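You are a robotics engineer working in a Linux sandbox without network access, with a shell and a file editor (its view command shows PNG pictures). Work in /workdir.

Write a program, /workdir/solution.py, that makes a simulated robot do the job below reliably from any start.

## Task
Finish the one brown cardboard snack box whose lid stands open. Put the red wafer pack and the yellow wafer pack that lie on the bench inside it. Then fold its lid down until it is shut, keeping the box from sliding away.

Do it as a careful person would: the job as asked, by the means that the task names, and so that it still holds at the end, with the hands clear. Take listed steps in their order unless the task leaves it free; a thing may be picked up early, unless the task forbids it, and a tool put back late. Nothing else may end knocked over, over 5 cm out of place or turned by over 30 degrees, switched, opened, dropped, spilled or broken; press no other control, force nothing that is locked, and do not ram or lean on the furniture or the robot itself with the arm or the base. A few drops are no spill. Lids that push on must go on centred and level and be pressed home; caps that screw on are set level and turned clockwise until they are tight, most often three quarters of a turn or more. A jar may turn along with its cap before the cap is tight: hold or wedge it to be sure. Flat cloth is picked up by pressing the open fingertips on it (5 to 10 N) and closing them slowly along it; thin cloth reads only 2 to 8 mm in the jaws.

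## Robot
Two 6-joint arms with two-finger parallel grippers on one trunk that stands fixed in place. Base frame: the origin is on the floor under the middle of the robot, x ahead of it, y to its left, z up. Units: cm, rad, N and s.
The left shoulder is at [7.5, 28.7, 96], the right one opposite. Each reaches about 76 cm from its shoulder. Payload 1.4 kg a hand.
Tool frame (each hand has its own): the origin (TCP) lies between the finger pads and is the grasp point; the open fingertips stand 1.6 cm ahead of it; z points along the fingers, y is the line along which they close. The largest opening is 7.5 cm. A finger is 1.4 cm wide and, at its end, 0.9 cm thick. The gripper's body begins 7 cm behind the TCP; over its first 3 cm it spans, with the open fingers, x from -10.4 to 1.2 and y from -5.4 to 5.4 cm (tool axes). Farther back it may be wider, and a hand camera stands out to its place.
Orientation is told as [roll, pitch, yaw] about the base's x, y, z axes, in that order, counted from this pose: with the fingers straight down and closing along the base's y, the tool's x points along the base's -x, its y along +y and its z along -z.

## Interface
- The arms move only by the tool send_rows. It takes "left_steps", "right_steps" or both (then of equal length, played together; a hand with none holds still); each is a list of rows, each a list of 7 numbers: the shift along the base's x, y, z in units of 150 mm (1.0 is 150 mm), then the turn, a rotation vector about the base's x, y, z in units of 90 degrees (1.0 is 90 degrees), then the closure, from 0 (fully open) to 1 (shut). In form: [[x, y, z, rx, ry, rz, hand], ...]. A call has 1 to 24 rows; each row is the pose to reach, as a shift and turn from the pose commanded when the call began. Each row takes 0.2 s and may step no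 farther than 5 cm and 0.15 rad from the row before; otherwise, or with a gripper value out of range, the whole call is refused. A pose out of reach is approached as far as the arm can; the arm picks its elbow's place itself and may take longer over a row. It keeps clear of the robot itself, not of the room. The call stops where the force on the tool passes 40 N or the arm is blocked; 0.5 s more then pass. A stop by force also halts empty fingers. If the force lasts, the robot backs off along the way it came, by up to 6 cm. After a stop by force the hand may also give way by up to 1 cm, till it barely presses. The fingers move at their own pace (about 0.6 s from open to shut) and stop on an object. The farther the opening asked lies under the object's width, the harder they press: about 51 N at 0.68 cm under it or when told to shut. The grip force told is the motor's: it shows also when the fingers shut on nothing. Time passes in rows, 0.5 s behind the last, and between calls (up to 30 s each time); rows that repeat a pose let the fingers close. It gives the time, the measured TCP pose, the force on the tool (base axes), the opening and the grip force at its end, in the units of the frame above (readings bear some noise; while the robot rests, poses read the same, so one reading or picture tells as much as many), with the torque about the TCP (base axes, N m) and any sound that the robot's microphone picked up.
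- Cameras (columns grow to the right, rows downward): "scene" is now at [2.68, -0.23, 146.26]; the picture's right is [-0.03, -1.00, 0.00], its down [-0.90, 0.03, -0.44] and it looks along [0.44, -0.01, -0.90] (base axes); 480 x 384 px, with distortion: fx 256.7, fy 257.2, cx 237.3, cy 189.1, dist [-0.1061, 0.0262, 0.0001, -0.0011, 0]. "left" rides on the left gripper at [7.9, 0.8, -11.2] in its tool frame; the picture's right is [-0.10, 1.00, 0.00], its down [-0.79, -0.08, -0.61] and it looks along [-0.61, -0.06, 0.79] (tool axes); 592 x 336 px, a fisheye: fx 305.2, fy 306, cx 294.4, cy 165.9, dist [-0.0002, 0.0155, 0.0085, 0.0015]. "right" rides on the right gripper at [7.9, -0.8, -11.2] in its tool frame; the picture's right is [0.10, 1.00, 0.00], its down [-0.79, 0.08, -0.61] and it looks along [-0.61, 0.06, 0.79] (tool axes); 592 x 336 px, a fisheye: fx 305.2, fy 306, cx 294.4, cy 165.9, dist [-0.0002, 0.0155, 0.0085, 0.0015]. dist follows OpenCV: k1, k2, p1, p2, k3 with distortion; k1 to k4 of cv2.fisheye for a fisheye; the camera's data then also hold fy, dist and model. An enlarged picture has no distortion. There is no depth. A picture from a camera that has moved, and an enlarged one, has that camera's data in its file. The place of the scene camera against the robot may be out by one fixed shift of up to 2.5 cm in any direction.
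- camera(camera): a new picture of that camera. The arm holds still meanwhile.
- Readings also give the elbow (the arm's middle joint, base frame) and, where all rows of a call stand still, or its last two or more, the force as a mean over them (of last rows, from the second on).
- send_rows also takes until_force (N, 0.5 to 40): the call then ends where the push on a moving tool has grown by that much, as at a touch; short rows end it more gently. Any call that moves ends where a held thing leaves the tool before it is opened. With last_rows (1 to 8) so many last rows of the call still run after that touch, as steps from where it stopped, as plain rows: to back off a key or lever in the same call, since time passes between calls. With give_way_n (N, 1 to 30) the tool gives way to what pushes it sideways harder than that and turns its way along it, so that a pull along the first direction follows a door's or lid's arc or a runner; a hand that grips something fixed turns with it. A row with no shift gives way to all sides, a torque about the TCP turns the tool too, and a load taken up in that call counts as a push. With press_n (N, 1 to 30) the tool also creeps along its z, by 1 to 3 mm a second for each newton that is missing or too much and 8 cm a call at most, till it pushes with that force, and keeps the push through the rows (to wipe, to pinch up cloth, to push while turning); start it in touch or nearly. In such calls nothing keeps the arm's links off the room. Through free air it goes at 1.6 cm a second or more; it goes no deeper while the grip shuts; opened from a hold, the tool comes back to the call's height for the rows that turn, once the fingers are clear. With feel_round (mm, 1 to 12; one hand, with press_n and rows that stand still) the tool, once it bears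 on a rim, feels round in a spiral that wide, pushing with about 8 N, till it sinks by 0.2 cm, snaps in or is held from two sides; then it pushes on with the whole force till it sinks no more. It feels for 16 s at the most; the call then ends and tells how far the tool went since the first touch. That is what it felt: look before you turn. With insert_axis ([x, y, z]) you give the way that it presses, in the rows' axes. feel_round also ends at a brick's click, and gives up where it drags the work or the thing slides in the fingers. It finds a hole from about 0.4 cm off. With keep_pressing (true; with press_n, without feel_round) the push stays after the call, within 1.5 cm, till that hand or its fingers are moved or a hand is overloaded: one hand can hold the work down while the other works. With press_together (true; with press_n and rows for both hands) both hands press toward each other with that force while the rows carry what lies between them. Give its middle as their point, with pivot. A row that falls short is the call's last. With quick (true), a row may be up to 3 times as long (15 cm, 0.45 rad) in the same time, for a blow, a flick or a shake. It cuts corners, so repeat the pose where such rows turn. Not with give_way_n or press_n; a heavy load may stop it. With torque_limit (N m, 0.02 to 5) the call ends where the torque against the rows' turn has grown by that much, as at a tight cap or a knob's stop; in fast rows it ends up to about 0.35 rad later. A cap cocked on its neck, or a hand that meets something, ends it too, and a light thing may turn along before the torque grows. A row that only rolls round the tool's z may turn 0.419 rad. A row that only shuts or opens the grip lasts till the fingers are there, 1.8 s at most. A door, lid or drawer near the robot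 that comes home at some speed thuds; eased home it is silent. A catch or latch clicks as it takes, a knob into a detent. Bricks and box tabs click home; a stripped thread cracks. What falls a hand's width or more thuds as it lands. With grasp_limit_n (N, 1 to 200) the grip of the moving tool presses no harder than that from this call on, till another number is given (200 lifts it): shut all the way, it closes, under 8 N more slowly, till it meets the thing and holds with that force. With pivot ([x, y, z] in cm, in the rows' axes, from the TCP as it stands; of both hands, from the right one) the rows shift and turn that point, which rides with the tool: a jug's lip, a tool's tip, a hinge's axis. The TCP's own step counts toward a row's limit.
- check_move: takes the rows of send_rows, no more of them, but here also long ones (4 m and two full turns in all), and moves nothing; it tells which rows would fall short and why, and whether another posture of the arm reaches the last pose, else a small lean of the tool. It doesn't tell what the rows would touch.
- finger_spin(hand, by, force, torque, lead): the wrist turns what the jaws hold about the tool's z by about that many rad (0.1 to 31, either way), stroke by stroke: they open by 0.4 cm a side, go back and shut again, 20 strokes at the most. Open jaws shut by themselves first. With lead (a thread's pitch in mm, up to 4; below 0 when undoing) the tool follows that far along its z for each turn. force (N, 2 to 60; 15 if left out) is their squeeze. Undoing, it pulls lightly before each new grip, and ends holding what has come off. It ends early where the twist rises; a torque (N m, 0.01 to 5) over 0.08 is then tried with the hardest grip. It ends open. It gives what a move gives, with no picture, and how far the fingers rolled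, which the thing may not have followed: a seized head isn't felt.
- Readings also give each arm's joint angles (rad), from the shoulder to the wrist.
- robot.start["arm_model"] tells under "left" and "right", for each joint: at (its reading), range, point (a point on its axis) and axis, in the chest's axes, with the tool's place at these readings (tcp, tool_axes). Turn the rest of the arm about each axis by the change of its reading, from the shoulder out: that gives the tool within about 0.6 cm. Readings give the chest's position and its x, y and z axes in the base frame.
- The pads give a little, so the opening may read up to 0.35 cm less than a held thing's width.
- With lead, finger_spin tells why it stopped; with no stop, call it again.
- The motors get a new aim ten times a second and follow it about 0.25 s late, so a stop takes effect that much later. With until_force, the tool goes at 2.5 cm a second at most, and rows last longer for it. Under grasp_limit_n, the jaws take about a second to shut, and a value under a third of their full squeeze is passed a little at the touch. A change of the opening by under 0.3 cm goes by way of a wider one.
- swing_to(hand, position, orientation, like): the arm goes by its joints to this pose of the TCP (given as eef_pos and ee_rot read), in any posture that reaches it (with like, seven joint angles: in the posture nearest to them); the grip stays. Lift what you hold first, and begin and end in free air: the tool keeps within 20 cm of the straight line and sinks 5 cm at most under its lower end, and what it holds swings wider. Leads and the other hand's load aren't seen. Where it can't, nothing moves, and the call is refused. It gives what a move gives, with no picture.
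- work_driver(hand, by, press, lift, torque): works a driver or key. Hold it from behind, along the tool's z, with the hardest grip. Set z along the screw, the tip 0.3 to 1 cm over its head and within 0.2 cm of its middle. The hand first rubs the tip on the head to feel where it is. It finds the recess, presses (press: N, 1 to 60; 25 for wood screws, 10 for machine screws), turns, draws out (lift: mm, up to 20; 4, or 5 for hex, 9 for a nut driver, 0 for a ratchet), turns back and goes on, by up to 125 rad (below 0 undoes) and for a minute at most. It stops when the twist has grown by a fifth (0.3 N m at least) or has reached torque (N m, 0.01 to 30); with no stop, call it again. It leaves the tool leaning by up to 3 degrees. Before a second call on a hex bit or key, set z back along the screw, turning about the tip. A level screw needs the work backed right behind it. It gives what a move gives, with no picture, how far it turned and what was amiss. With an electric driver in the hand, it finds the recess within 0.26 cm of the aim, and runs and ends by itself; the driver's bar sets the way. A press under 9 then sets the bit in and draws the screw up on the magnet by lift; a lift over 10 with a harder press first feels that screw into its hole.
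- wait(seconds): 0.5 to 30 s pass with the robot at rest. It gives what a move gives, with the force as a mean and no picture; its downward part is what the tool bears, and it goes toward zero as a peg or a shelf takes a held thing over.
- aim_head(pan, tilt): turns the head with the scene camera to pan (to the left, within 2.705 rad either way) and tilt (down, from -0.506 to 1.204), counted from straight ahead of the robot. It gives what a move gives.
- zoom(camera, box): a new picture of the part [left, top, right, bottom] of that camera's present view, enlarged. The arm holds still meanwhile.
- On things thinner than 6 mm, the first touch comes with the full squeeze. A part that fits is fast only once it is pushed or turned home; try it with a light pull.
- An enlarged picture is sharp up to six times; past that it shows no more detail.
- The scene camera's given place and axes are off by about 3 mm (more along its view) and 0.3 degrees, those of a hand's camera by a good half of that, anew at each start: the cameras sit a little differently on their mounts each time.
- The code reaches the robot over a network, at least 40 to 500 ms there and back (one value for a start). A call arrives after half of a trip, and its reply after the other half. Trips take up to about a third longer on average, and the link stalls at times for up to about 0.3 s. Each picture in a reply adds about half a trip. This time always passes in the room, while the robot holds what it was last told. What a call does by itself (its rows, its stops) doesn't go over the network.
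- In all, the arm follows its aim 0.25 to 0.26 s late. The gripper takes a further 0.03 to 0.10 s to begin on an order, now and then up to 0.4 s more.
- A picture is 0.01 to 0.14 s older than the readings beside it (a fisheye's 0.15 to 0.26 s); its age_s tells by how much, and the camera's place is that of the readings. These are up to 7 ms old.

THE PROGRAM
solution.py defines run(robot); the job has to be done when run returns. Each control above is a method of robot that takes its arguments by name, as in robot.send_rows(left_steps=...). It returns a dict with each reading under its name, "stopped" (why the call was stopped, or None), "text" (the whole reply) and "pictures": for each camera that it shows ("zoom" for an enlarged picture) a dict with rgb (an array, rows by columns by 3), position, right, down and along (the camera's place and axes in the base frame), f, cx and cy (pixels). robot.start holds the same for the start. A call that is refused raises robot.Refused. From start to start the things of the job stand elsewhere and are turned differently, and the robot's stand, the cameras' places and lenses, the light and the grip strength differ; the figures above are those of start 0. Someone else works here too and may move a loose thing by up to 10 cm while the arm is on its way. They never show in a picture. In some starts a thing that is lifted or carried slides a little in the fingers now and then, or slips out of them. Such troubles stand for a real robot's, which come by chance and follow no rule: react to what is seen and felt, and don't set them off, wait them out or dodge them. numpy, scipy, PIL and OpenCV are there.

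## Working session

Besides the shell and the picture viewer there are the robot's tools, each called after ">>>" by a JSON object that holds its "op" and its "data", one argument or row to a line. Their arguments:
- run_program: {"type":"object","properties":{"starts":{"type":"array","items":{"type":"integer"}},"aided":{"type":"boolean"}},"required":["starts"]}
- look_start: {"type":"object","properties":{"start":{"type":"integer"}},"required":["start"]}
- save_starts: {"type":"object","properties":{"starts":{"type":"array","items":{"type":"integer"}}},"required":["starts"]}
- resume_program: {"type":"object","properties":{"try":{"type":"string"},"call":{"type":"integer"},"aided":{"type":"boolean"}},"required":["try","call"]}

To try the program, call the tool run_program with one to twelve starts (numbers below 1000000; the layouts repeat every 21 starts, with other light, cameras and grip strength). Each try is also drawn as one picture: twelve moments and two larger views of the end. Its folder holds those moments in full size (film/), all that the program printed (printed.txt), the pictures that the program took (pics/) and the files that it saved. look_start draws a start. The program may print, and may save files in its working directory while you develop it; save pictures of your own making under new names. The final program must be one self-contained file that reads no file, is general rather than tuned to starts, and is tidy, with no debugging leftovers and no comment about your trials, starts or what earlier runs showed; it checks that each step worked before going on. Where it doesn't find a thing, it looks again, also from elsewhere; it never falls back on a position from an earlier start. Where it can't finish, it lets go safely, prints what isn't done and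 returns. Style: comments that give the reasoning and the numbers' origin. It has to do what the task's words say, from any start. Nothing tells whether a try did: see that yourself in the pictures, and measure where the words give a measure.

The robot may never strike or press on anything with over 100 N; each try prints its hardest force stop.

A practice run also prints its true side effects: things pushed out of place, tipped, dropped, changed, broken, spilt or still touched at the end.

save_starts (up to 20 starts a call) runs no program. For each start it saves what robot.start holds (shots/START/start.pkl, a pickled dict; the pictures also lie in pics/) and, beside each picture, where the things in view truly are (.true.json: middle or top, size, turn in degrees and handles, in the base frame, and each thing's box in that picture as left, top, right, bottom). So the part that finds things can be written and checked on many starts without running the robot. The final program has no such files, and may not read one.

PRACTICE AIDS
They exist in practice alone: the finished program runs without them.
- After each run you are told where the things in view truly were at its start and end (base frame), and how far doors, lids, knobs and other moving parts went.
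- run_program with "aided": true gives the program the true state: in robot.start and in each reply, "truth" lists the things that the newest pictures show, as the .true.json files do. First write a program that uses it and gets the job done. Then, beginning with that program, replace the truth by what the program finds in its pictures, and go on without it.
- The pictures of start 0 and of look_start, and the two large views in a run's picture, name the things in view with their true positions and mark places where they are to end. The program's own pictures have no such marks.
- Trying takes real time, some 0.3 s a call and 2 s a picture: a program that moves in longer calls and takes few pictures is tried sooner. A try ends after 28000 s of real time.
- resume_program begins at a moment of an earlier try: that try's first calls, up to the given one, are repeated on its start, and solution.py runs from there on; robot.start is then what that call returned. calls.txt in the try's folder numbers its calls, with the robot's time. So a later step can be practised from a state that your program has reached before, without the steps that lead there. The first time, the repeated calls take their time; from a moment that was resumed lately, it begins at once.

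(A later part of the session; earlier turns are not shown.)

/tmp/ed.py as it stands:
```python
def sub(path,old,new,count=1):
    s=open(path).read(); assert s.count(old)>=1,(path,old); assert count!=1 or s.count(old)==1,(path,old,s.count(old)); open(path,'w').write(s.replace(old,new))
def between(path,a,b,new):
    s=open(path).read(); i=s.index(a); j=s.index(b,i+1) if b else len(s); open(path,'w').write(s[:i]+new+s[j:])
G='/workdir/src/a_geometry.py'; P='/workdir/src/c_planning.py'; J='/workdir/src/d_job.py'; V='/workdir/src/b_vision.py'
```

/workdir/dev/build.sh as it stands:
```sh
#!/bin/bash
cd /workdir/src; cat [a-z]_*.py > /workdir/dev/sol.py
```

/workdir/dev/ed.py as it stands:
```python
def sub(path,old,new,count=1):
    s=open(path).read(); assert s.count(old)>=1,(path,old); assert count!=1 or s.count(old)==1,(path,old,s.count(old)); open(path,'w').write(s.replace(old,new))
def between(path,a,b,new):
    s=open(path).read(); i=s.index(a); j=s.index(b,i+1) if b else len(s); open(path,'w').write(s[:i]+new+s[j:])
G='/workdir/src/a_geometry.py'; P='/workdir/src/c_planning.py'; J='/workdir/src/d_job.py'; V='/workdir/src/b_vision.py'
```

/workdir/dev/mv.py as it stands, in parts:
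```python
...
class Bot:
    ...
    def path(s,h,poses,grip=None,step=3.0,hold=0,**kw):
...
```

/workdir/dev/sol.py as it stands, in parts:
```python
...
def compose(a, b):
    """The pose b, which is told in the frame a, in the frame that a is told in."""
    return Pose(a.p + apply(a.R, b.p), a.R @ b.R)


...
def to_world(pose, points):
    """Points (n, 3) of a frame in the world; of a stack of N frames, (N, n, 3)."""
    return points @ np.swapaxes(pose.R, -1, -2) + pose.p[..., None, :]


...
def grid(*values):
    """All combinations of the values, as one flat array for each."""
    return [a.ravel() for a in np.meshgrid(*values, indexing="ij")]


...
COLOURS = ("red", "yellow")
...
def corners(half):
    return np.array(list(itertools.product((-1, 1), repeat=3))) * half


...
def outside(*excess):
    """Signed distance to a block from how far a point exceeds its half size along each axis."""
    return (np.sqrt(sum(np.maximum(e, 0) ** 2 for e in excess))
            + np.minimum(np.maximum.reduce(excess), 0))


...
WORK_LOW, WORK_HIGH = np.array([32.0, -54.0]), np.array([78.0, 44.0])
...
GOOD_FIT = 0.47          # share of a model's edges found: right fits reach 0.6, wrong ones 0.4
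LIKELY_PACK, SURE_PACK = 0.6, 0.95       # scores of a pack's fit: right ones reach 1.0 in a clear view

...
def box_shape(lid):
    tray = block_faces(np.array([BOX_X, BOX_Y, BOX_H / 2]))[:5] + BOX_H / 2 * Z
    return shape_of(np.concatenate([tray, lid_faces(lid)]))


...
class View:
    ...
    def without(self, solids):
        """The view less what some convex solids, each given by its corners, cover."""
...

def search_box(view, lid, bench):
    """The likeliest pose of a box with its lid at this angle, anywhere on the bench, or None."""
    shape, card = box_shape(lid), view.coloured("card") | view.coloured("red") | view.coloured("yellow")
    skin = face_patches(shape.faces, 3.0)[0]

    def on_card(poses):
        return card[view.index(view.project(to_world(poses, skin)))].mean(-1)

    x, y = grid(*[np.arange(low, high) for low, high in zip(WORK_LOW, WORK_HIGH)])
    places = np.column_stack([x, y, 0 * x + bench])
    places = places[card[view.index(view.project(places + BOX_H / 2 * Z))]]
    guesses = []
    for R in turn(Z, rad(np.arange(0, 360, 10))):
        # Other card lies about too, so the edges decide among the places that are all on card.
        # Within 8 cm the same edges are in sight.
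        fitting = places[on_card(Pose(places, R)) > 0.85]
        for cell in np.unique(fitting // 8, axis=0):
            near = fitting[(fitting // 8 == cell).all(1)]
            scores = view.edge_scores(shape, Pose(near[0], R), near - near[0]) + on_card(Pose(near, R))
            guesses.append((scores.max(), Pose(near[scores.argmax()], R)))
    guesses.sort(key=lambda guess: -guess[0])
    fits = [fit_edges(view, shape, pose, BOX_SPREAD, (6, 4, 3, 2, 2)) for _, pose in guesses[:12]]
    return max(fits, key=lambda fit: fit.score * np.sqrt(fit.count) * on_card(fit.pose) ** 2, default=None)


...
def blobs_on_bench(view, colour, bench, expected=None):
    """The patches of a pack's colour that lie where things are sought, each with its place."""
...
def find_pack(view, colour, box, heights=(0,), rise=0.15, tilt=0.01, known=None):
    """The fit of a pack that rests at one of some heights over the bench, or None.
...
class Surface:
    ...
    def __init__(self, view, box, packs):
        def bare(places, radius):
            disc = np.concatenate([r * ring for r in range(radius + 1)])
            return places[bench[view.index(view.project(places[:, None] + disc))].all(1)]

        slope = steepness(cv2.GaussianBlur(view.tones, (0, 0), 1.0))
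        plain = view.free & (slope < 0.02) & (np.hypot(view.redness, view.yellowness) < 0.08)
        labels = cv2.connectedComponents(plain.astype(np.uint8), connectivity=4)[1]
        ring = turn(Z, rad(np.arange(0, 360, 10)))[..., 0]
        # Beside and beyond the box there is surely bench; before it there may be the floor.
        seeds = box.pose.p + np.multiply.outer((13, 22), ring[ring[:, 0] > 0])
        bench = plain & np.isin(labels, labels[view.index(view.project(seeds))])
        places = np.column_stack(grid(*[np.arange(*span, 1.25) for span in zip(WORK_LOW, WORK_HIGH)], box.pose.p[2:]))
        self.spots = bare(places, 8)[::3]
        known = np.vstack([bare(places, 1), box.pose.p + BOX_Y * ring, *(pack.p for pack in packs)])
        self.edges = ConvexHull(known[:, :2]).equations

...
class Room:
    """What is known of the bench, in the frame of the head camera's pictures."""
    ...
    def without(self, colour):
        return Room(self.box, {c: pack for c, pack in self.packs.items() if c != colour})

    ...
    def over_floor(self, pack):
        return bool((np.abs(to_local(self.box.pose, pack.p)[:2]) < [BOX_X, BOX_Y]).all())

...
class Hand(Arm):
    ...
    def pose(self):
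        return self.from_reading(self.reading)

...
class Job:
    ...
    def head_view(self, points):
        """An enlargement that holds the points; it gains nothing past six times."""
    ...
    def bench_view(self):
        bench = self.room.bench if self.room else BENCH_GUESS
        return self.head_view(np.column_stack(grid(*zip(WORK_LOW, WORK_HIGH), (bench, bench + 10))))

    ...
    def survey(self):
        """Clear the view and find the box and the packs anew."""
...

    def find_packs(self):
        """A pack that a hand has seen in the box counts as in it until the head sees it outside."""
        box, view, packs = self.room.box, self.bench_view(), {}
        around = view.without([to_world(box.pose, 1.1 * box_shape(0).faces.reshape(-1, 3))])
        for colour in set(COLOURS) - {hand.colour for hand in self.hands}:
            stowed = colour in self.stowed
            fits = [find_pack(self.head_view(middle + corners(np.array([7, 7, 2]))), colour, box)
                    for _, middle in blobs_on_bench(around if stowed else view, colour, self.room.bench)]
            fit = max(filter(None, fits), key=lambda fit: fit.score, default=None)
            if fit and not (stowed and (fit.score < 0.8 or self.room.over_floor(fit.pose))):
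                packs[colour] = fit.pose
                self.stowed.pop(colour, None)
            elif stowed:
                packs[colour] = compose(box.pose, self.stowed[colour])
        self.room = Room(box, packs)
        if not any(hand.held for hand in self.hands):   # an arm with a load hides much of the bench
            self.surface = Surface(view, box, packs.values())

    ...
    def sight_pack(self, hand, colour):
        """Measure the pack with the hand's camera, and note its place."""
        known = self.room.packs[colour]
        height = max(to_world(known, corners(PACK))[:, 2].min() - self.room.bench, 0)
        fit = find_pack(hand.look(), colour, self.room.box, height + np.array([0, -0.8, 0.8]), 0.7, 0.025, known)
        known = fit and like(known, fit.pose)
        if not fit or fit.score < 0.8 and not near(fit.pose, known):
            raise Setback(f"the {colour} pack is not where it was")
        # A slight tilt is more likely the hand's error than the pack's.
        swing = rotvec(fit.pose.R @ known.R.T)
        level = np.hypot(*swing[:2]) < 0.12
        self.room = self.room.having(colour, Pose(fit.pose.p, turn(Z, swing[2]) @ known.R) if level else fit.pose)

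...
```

View /tmp/m.png

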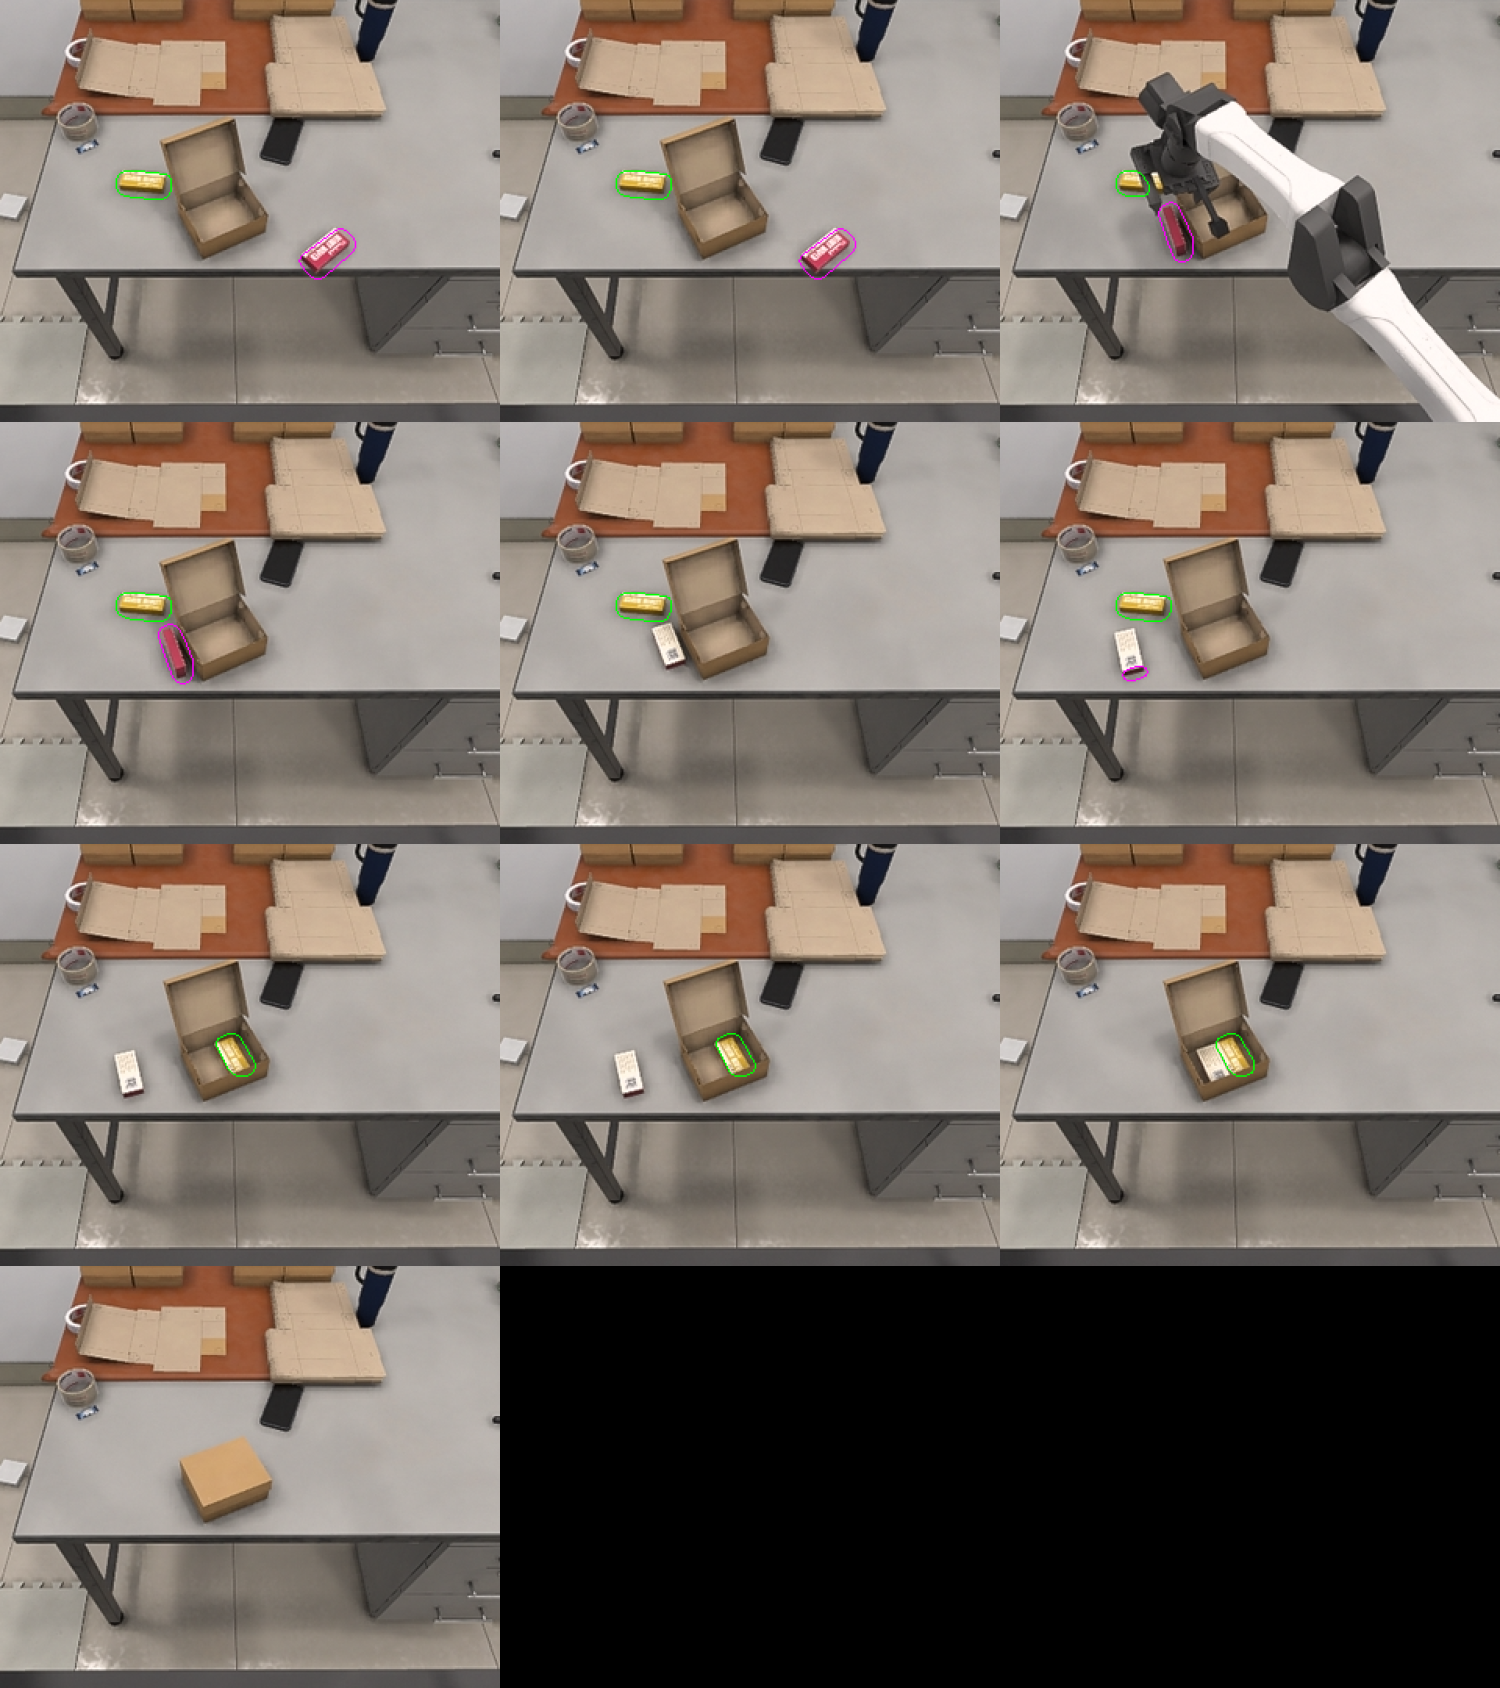

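```bash
cd /workdir/dev; cat > /tmp/e.py <<'EOF'
from ed import *
between(J,'    def find_packs(self):','        self.room = Room(box, packs)\n','''    def seek_pack(self, colour, views, least):
        """The best fit, of at least some score, in enlargements of where the views show the colour."""
        fits = [find_pack(self.head_view(middle + corners(np.array([7, 7, 2]))), colour, self.room.box)
                for view in views for _, middle in blobs_on_bench(view, colour, self.room.bench)]
        return max((fit for fit in fits if fit and fit.score > least), key=lambda fit: fit.score, default=None)

    def find_packs(self):
        """A pack that a hand has seen in the box counts as in it until the head sees it outside."""
        box, view, packs = self.room.box, self.bench_view(), {}
        around = view.without([to_world(box.pose, 1.1 * box_shape(0).faces.reshape(-1, 3))])
        for colour in sorted(set(COLOURS) - {hand.colour for hand in self.hands}):
            stowed = colour in self.stowed
            fit = self.seek_pack(colour, [around], CLEAR_PACK) if stowed else self.seek_pack(colour, [view], LIKELY_PACK)
            if not fit and not stowed:
                # Face down, a pack shows too little of its colour for a view of the whole bench.
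                tiles = work_places(24, self.room.bench) + [12, 12, 0]
                views = [self.head_view(tile + corners(np.array([13, 13, 2]))) for tile in tiles]
                fit = self.seek_pack(colour, views, CLEAR_PACK)
            if fit and not (stowed and self.room.over_floor(fit.pose)):
                packs[colour] = fit.pose
                self.stowed.pop(colour, None)
            elif stowed:
                packs[colour] = compose(box.pose, self.stowed[colour])
''')
sub(J,'if not fit or fit.score < 0.8 and not near','if not fit or fit.score < CLEAR_PACK and not near')
sub(V,'''LIKELY_PACK, SURE_PACK = 0.6, 0.95       # scores of a pack's fit: right ones reach 1.0 in a clear view''',
'''LIKELY_PACK, CLEAR_PACK, SURE_PACK = 0.6, 0.8, 0.95      # a pack's right fit scores 1.0 in a good view''')
sub(V,'''def search_box(view, lid, bench):''','''def work_places(step, bench):
    """Places a step apart on the stretch of bench where things are sought."""
    return np.column_stack(grid(*[np.arange(low, high - step / 2, step) for low, high in zip(WORK_LOW, WORK_HIGH)], [bench]))


def search_box(view, lid, bench):''')
sub(V,'''    x, y = grid(*[np.arange(low, high) for low, high in zip(WORK_LOW, WORK_HIGH)])
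    places = np.column_stack([x, y, 0 * x + bench])
''','''    places = work_places(1, bench)
''')
sub(V,'''        places = np.column_stack(grid(*[np.arange(*span, 1.25) for span in zip(WORK_LOW, WORK_HIGH)], box.pose.p[2:]))
''','''        places = work_places(1.25, box.pose.p[2])
''')
EOF
PYTHONPATH=. python3 /tmp/e.py; bash build.sh; python3 -c "
import sol,numpy as np
print(sol.work_places(24,72)+[12,12,0], sol.work_places(1.25,72).shape, len(np.arange(32,78,1.25)),len(np.arange(-54,44,1.25)), sol.work_places(1,72).shape,46*98)"; cat stub.py
```

```text
[[ 44. -42.  72.]
 [ 44. -18.  72.]
 [ 44.   6.  72.]
 [ 44.  30.  72.]
 [ 68. -42.  72.]
 [ 68. -18.  72.]
 [ 68.   6.  72.]
 [ 68.  30.  72.]] (2886, 3) 37 79 (4508, 3) 4508
import sys; sys.path.insert(0,'/workdir/dev')
from wrap import run
```

```bash
cd /workdir; cat > solution.py <<'EOF'
import sys; sys.path.insert(0,'/workdir/dev')
from sol import *
import time
def run(robot):
    j=Job(robot); j.survey(); t=time.process_time()
    tiles = work_places(24, j.room.bench) + [12, 12, 0]
    views = [j.head_view(tile + corners(np.array([13, 13, 2]))) for tile in tiles]
    o=[]
    for c in COLOURS:
        for v in views:
            for b,m in blobs_on_bench(v,c,j.room.bench):
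                if np.linalg.norm(m-j.room.packs[c].p)<6: continue
                f=find_pack(j.head_view(m+corners(np.array([7,7,2]))),c,j.room.box)
                o.append(f"{c} {m[:2].round()} "+(f"{f.score:.2f} n{f.count} d{np.linalg.norm(f.pose.p-j.room.packs[c].p):.0f}" if f else '-'))
    print(round(views[0].f),o,round(time.process_time()-t))
EOF
```

```text
(no output)
```

>>> {"op": "run_program", "data": {
  "starts": [1,4,7,10,13,16,19],
  "aided": true
}}

```text
start 1: the program ran to its end; ended at 65 s after 28 calls; force stops 0; side effects: none; picture: runs/032_start1/film.png
truly, at the start (base frame, cm): wafer pack middle [48.3, -8.0, 72.0], turned 55.0 degrees; snack box top [56.4, 6.5, 71.1], turned -168.0 degrees; wafer pack middle [57.7, 20.9, 72.0], turned -57.0 degrees; lid middle [58.1, -1.7, 83.8], turned to 117.4 degrees (shut 0.0, open 115.0); snack box middle [56.4, 6.5, 74.2], turned -168.0 degrees
truly, at the end (base frame, cm): wafer pack middle [48.3, -8.0, 72.0], turned 55.0 degrees; snack box top [56.4, 6.5, 71.1], turned -168.0 degrees; wafer pack middle [57.7, 20.9, 72.0], turned -57.0 degrees; lid middle [58.1, -1.7, 83.8], turned to 117.4 degrees (shut 0.0, open 115.0)
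truly, parts that move: lid turns from 0 (shut) to 115 (open) degrees: 117.4 at the start, 117.4 to 117.4 on the way, 117.4 at the end
945 [] 1

start 4: the program ran to its end; ended at 15 s after 17 calls; force stops 0; side effects: none; picture: runs/032_start4/film.png
truly, at the start (base frame, cm): wafer pack middle [50.0, -22.2, 72.0], turned -156.0 degrees; snack box top [50.9, -7.0, 71.1], turned -111.0 degrees; wafer pack middle [61.0, 8.4, 72.0], turned 50.0 degrees; lid middle [58.8, -10.0, 83.8], turned to 117.4 degrees (shut 0.0, open 115.0); snack box middle [50.9, -7.0, 74.2], turned -111.0 degrees
truly, at the end (base frame, cm): wafer pack middle [50.0, -22.2, 72.0], turned -156.0 degrees; snack box top [50.9, -7.0, 71.1], turned -111.0 degrees; wafer pack middle [61.0, 8.4, 72.0], turned 50.0 degrees; lid middle [58.8, -10.0, 83.8], turned to 117.4 degrees (shut 0.0, open 115.0)
truly, parts that move: lid turns from 0 (shut) to 115 (open) degrees: 117.4 at the start, 117.4 to 117.4 on the way, 117.4 at the end
933 [] 1

start 7: the program ran to its end; ended at 17 s after 17 calls; force stops 0; side effects: none; picture: runs/032_start7/film.png
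truly, at the start (base frame, cm): wafer pack middle [48.5, -31.5, 72.0], turned -21.0 degrees; snack box top [43.3, -7.7, 71.1], turned -171.0 degrees; wafer pack middle [48.1, 18.1, 72.0], turned -19.0 degrees; lid middle [44.7, -16.0, 83.8], turned to 117.3 degrees (shut 0.0, open 115.0); snack box middle [43.3, -7.7, 74.2], turned -171.0 degrees
truly, at the end (base frame, cm): wafer pack middle [48.5, -31.5, 72.0], turned -21.0 degrees; snack box top [43.3, -7.7, 71.1], turned -171.0 degrees; wafer pack middle [48.1, 18.1, 72.0], turned -19.0 degrees; lid middle [44.7, -16.0, 83.8], turned to 117.3 degrees (shut 0.0, open 115.0)
truly, parts that move: lid turns from 0 (shut) to 115 (open) degrees: 117.3 at the start, 117.3 to 117.3 on the way, 117.3 at the end
928 [] 1

start 10: the program ran to its end; ended at 23 s after 18 calls; force stops 0; side effects: none; picture: runs/032_start10/film.png
truly, at the start (base frame, cm): wafer pack middle [54.6, -7.5, 72.0], turned 22.0 degrees; snack box top [55.5, 7.6, 71.1], turned 158.0 degrees; wafer pack middle [63.7, 28.1, 72.0], turned -3.0 degrees; lid middle [52.4, -0.2, 83.8], turned to 117.4 degrees (shut 0.0, open 115.0); snack box middle [55.5, 7.6, 74.2], turned 158.0 degrees
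truly, at the end (base frame, cm): wafer pack middle [54.6, -7.5, 72.0], turned 22.0 degrees; snack box top [55.5, 7.6, 71.1], turned 158.0 degrees; wafer pack middle [63.7, 28.1, 72.0], turned -3.0 degrees; lid middle [52.4, -0.2, 83.8], turned to 117.4 degrees (shut 0.0, open 115.0)
truly, parts that move: lid turns from 0 (shut) to 115 (open) degrees: 117.4 at the start, 117.4 to 117.4 on the way, 117.4 at the end
923 ['yellow [60. 29.] 0.95 n177 d1'] 2

start 13: the program ran to its end; ended at 12 s after 16 calls; force stops 0; side effects: none; picture: runs/032_start13/film.png
truly, at the start (base frame, cm): wafer pack middle [55.6, -33.8, 72.0], turned -44.0 degrees; snack box top [52.0, -6.1, 71.1], turned -123.0 degrees; wafer pack middle [41.0, 27.4, 72.0], turned 107.0 degrees; lid middle [59.1, -10.7, 83.8], turned to 117.4 degrees (shut 0.0, open 115.0); snack box middle [52.0, -6.1, 74.2], turned -123.0 degrees
truly, at the end (base frame, cm): wafer pack middle [55.6, -33.8, 72.0], turned -44.0 degrees; snack box top [52.0, -6.1, 71.1], turned -123.0 degrees; wafer pack middle [41.0, 27.4, 72.0], turned 107.0 degrees; lid middle [59.1, -10.7, 83.8], turned to 117.4 degrees (shut 0.0, open 115.0)
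truly, parts that move: lid turns from 0 (shut) to 115 (open) degrees: 117.4 at the start, 117.4 to 117.4 on the way, 117.4 at the end
927 [] 1

start 16: the program ran to its end; ended at 23 s after 17 calls; force stops 0; side effects: none; picture: runs/032_start16/film.png
truly, at the start (base frame, cm): wafer pack middle [52.2, -27.9, 72.0], turned -56.0 degrees; snack box top [50.8, 3.8, 71.1], turned 8.0 degrees; wafer pack middle [66.0, 11.7, 72.0], turned 141.0 degrees; lid middle [49.6, 12.1, 83.8], turned to 117.4 degrees (shut 0.0, open 115.0); snack box middle [50.8, 3.8, 74.2], turned 8.0 degrees
truly, at the end (base frame, cm): wafer pack middle [52.2, -27.9, 72.0], turned -56.0 degrees; snack box top [50.8, 3.8, 71.1], turned 8.0 degrees; wafer pack middle [66.0, 11.7, 72.0], turned 141.0 degrees; lid middle [49.6, 12.1, 83.8], turned to 117.4 degrees (shut 0.0, open 115.0)
truly, parts that move: lid turns from 0 (shut) to 115 (open) degrees: 117.4 at the start, 117.4 to 117.4 on the way, 117.4 at the end
937 [] 1

start 19: the program ran to its end; ended at 12 s after 16 calls; force stops 0; side effects: none; picture: runs/032_start19/film.png
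truly, at the start (base frame, cm): wafer pack middle [66.8, -23.6, 72.0], turned 170.0 degrees; snack box top [52.2, -6.6, 71.1], turned -118.0 degrees; wafer pack middle [62.4, 22.6, 72.0], turned 157.0 degrees; lid middle [59.6, -10.6, 83.8], turned to 117.4 degrees (shut 0.0, open 115.0); snack box middle [52.2, -6.6, 74.2], turned -118.0 degrees
truly, at the end (base frame, cm): wafer pack middle [66.8, -23.6, 72.0], turned 170.0 degrees; snack box top [52.2, -6.6, 71.1], turned -118.0 degrees; wafer pack middle [62.4, 22.6, 72.0], turned 157.0 degrees; lid middle [59.6, -10.6, 83.8], turned to 117.4 degrees (shut 0.0, open 115.0)
truly, parts that move: lid turns from 0 (shut) to 115 (open) degrees: 117.4 at the start, 117.4 to 117.4 on the way, 117.4 at the end
930 [] 1
```

```bash
cd /workdir; cp dev/stub.py solution.py; echo '[{"drop":[-9.5,1]},{"drop":[-9.5,1]},{"drop":[-9.5,1],"nth":2},{"drop":[9.5,1],"nth":2}]' > dev/scenarios.json
```

```text
(no output)
```

>>> {"op": "run_program", "data": {
  "starts": [182,77,56,161],
  "aided": true
}}

```text
start 182: the program ran to its end; ended at 680 s after 263 calls; force stops 0; side effects: none; picture: runs/033_start182/film.png
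truly, at the start (base frame, cm): wafer pack middle [45.8, -20.4, 72.0], turned 129.0 degrees; snack box top [52.6, -0.6, 71.1], turned -64.0 degrees; wafer pack middle [62.4, 16.0, 72.0], turned 84.0 degrees; lid middle [60.1, 3.1, 83.8], turned to 117.4 degrees (shut 0.0, open 115.0); snack box middle [52.6, -0.6, 74.2], turned -64.0 degrees
truly, at the end (base frame, cm): wafer pack middle [57.0, -0.5, 73.1], turned -159.0 degrees; snack box top [57.3, -1.8, 71.1], turned -68.0 degrees; wafer pack middle [62.4, 16.3, 72.0], turned 99.0 degrees; lid middle [65.3, 1.4, 83.7], turned to 119.7 degrees (shut 0.0, open 115.0)
truly, parts that move: lid turns from 0 (shut) to 115 (open) degrees: 117.4 at the start, 117.4 to 123.5 on the way, 119.7 at the end; left front corner flap turns from 0 (shut) to 90 (open) degrees: 3.6 at the start, 3.6 to 178.2 on the way, 178.2 at the end; left front corner flap tab turns from 0 (shut) to 60 (open) degrees: -0 at the start, -0 to -0 on the way, -0 at the end; left front corner flap turns from 0 (shut) to 90 (open) degrees: 3.6 at the start, 3.6 to 3.6 on the way, 3.6 at the end; left front corner flap turns from 0 (shut) to 90 (open) degrees: 1.1 at the start, 1.1 to 1.1 on the way, 1.1 at the end; left side wall front tab turns from 0 (shut) to 60 (open) degrees: -0 at the start, -0 to -0 on the way, -0 at the end; front wall turns from 0 (shut) to 90 (open) degrees: 0 at the start, 0 to 0 on the way, 0 at the end; right front corner flap turns from 0 (shut) to 90 (open) degrees: 0 at the start, 0 to 0 on the way, 0 at the end
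Looking again: test drop.
Looking again: the right hand is held up on its way.
Looking again: the left hand is held up on its way.
Looking again: the left hand is held up on its way.
Looking again: the left hand is held up on its way.
Looking again: the left hand is held up on its way.
Looking again: the left hand is held up on its way.
Looking again: the left hand is held up on its way.
Looking again: the left hand is held up on its way.
Looking again: the left hand is held up on its way.
Looking again: the left hand is held up on its way.
Not done: the yellow pack is not in the box; the lid is not shut.

start 77: the program ran to its end; ended at 458 s after 187 calls; force stops 0; side effects: none; picture: runs/033_start77/film.png
truly, at the start (base frame, cm): wafer pack middle [45.8, -20.4, 72.0], turned 129.0 degrees; snack box top [52.6, -0.6, 71.1], turned -64.0 degrees; wafer pack middle [62.4, 16.0, 72.0], turned 84.0 degrees; lid middle [60.1, 3.1, 83.8], turned to 117.4 degrees (shut 0.0, open 115.0); snack box middle [52.6, -0.6, 74.2], turned -64.0 degrees
truly, at the end (base frame, cm): wafer pack middle [55.4, -4.2, 72.1], turned -166.0 degrees; wafer pack middle [55.0, 0.6, 72.1], turned -173.0 degrees; lid middle [54.1, -2.5, 77.0], turned to 0.8 degrees (shut 0.0, open 115.0)
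truly, parts that move: lid turns from 0 (shut) to 115 (open) degrees: 117.4 at the start, -0 to 126 on the way, 0.8 at the end; left front corner flap turns from 0 (shut) to 90 (open) degrees: 3.6 at the start, 1.1 to 178.2 on the way, 1.1 at the end; left front corner flap tab turns from 0 (shut) to 60 (open) degrees: -0 at the start, -0 to -0 on the way, -0 at the end; left front corner flap turns from 0 (shut) to 90 (open) degrees: 3.6 at the start, 3.6 to 3.6 on the way, 3.6 at the end; left front corner flap turns from 0 (shut) to 90 (open) degrees: 1.1 at the start, 1.1 to 1.1 on the way, 1.1 at the end; left side wall front tab turns from 0 (shut) to 60 (open) degrees: -0 at the start, -0 to -0 on the way, -0 at the end; front wall turns from 0 (shut) to 90 (open) degrees: 0 at the start, 0 to 0 on the way, 0 at the end; front wall turns from 0 (shut) to 90 (open) degrees: 0 at the start, 0 to 0 on the way, 0 at the end
Looking again: test drop.
Looking again: the right arm was stopped (out of reach).
Both packs are in the box and its lid is shut.

start 56: the program ran to its end; ended at 421 s after 145 calls; force stops 0; side effects: none; picture: runs/033_start56/film.png
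truly, at the start (base frame, cm): wafer pack middle [45.8, -20.4, 72.0], turned 129.0 degrees; snack box top [52.6, -0.6, 71.1], turned -64.0 degrees; wafer pack middle [62.4, 16.0, 72.0], turned 84.0 degrees; lid middle [60.1, 3.1, 83.8], turned to 117.4 degrees (shut 0.0, open 115.0); snack box middle [52.6, -0.6, 74.2], turned -64.0 degrees
truly, at the end (base frame, cm): wafer pack middle [52.0, 0.9, 72.1], turned -154.0 degrees; snack box top [52.9, -0.9, 71.1], turned -64.0 degrees; wafer pack middle [54.2, -3.5, 72.1], turned -154.0 degrees; lid middle [52.0, -1.4, 77.0], turned to 0.8 degrees (shut 0.0, open 115.0)
truly, parts that move: lid turns from 0 (shut) to 115 (open) degrees: 117.4 at the start, -0 to 119.1 on the way, 0.8 at the end; left front corner flap turns from 0 (shut) to 90 (open) degrees: 3.6 at the start, 3.6 to 178.2 on the way, 178.2 at the end; left front corner flap tab turns from 0 (shut) to 60 (open) degrees: -0 at the start, -0 to -0 on the way, -0 at the end; left front corner flap turns from 0 (shut) to 90 (open) degrees: 3.6 at the start, 3.6 to 3.6 on the way, 3.6 at the end; left front corner flap turns from 0 (shut) to 90 (open) degrees: 1.1 at the start, 1.1 to 1.1 on the way, 1.1 at the end; left side wall front tab turns from 0 (shut) to 60 (open) degrees: -0 at the start, -0 to -0 on the way, -0 at the end; front wall turns from 0 (shut) to 90 (open) degrees: 0 at the start, 0 to 0 on the way, 0 at the end; front wall turns from 0 (shut) to 90 (open) degrees: 0 at the start, 0 to 0 on the way, 0 at the end
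Looking again: test drop.
Both packs are in the box and its lid is shut.

start 161: the program ran to its end; ended at 424 s after 176 calls; force stops 0; side effects: none; picture: runs/033_start161/film.png
truly, at the start (base frame, cm): wafer pack middle [45.8, -20.4, 72.0], turned 129.0 degrees; snack box top [52.6, -0.6, 71.1], turned -64.0 degrees; wafer pack middle [62.4, 16.0, 72.0], turned 84.0 degrees; lid middle [60.1, 3.1, 83.8], turned to 117.4 degrees (shut 0.0, open 115.0); snack box middle [52.6, -0.6, 74.2], turned -64.0 degrees
truly, at the end (base frame, cm): wafer pack middle [53.7, -0.4, 72.1], turned -155.0 degrees; wafer pack middle [56.0, -5.9, 72.1], turned -153.0 degrees; lid middle [54.2, -4.2, 77.0], turned to 0.8 degrees (shut 0.0, open 115.0)
truly, parts that move: lid turns from 0 (shut) to 115 (open) degrees: 117.4 at the start, -0 to 122.7 on the way, 0.8 at the end; left front corner flap turns from 0 (shut) to 90 (open) degrees: 3.6 at the start, 3.6 to 178.2 on the way, 178.2 at the end; left side wall turns from 0 (shut) to 90 (open) degrees: 2.2 at the start, 2.2 to 2.2 on the way, 2.2 at the end; left front corner flap turns from 0 (shut) to 90 (open) degrees: 3.6 at the start, 3.6 to 3.6 on the way, 3.6 at the end; left front corner flap turns from 0 (shut) to 90 (open) degrees: 1.1 at the start, 1.1 to 1.1 on the way, 1.1 at the end; left side wall front tab turns from 0 (shut) to 60 (open) degrees: -0 at the start, -0 to -0 on the way, -0 at the end; left side wall rear tab turns from 0 (shut) to 60 (open) degrees: -0 at the start, -0 to -0 on the way, -0 at the end; front wall turns from 0 (shut) to 90 (open) degrees: 0 at the start, 0 to 0 on the way, 0 at the end
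Looking again: test drop.
Both packs are in the box and its lid is shut.
```

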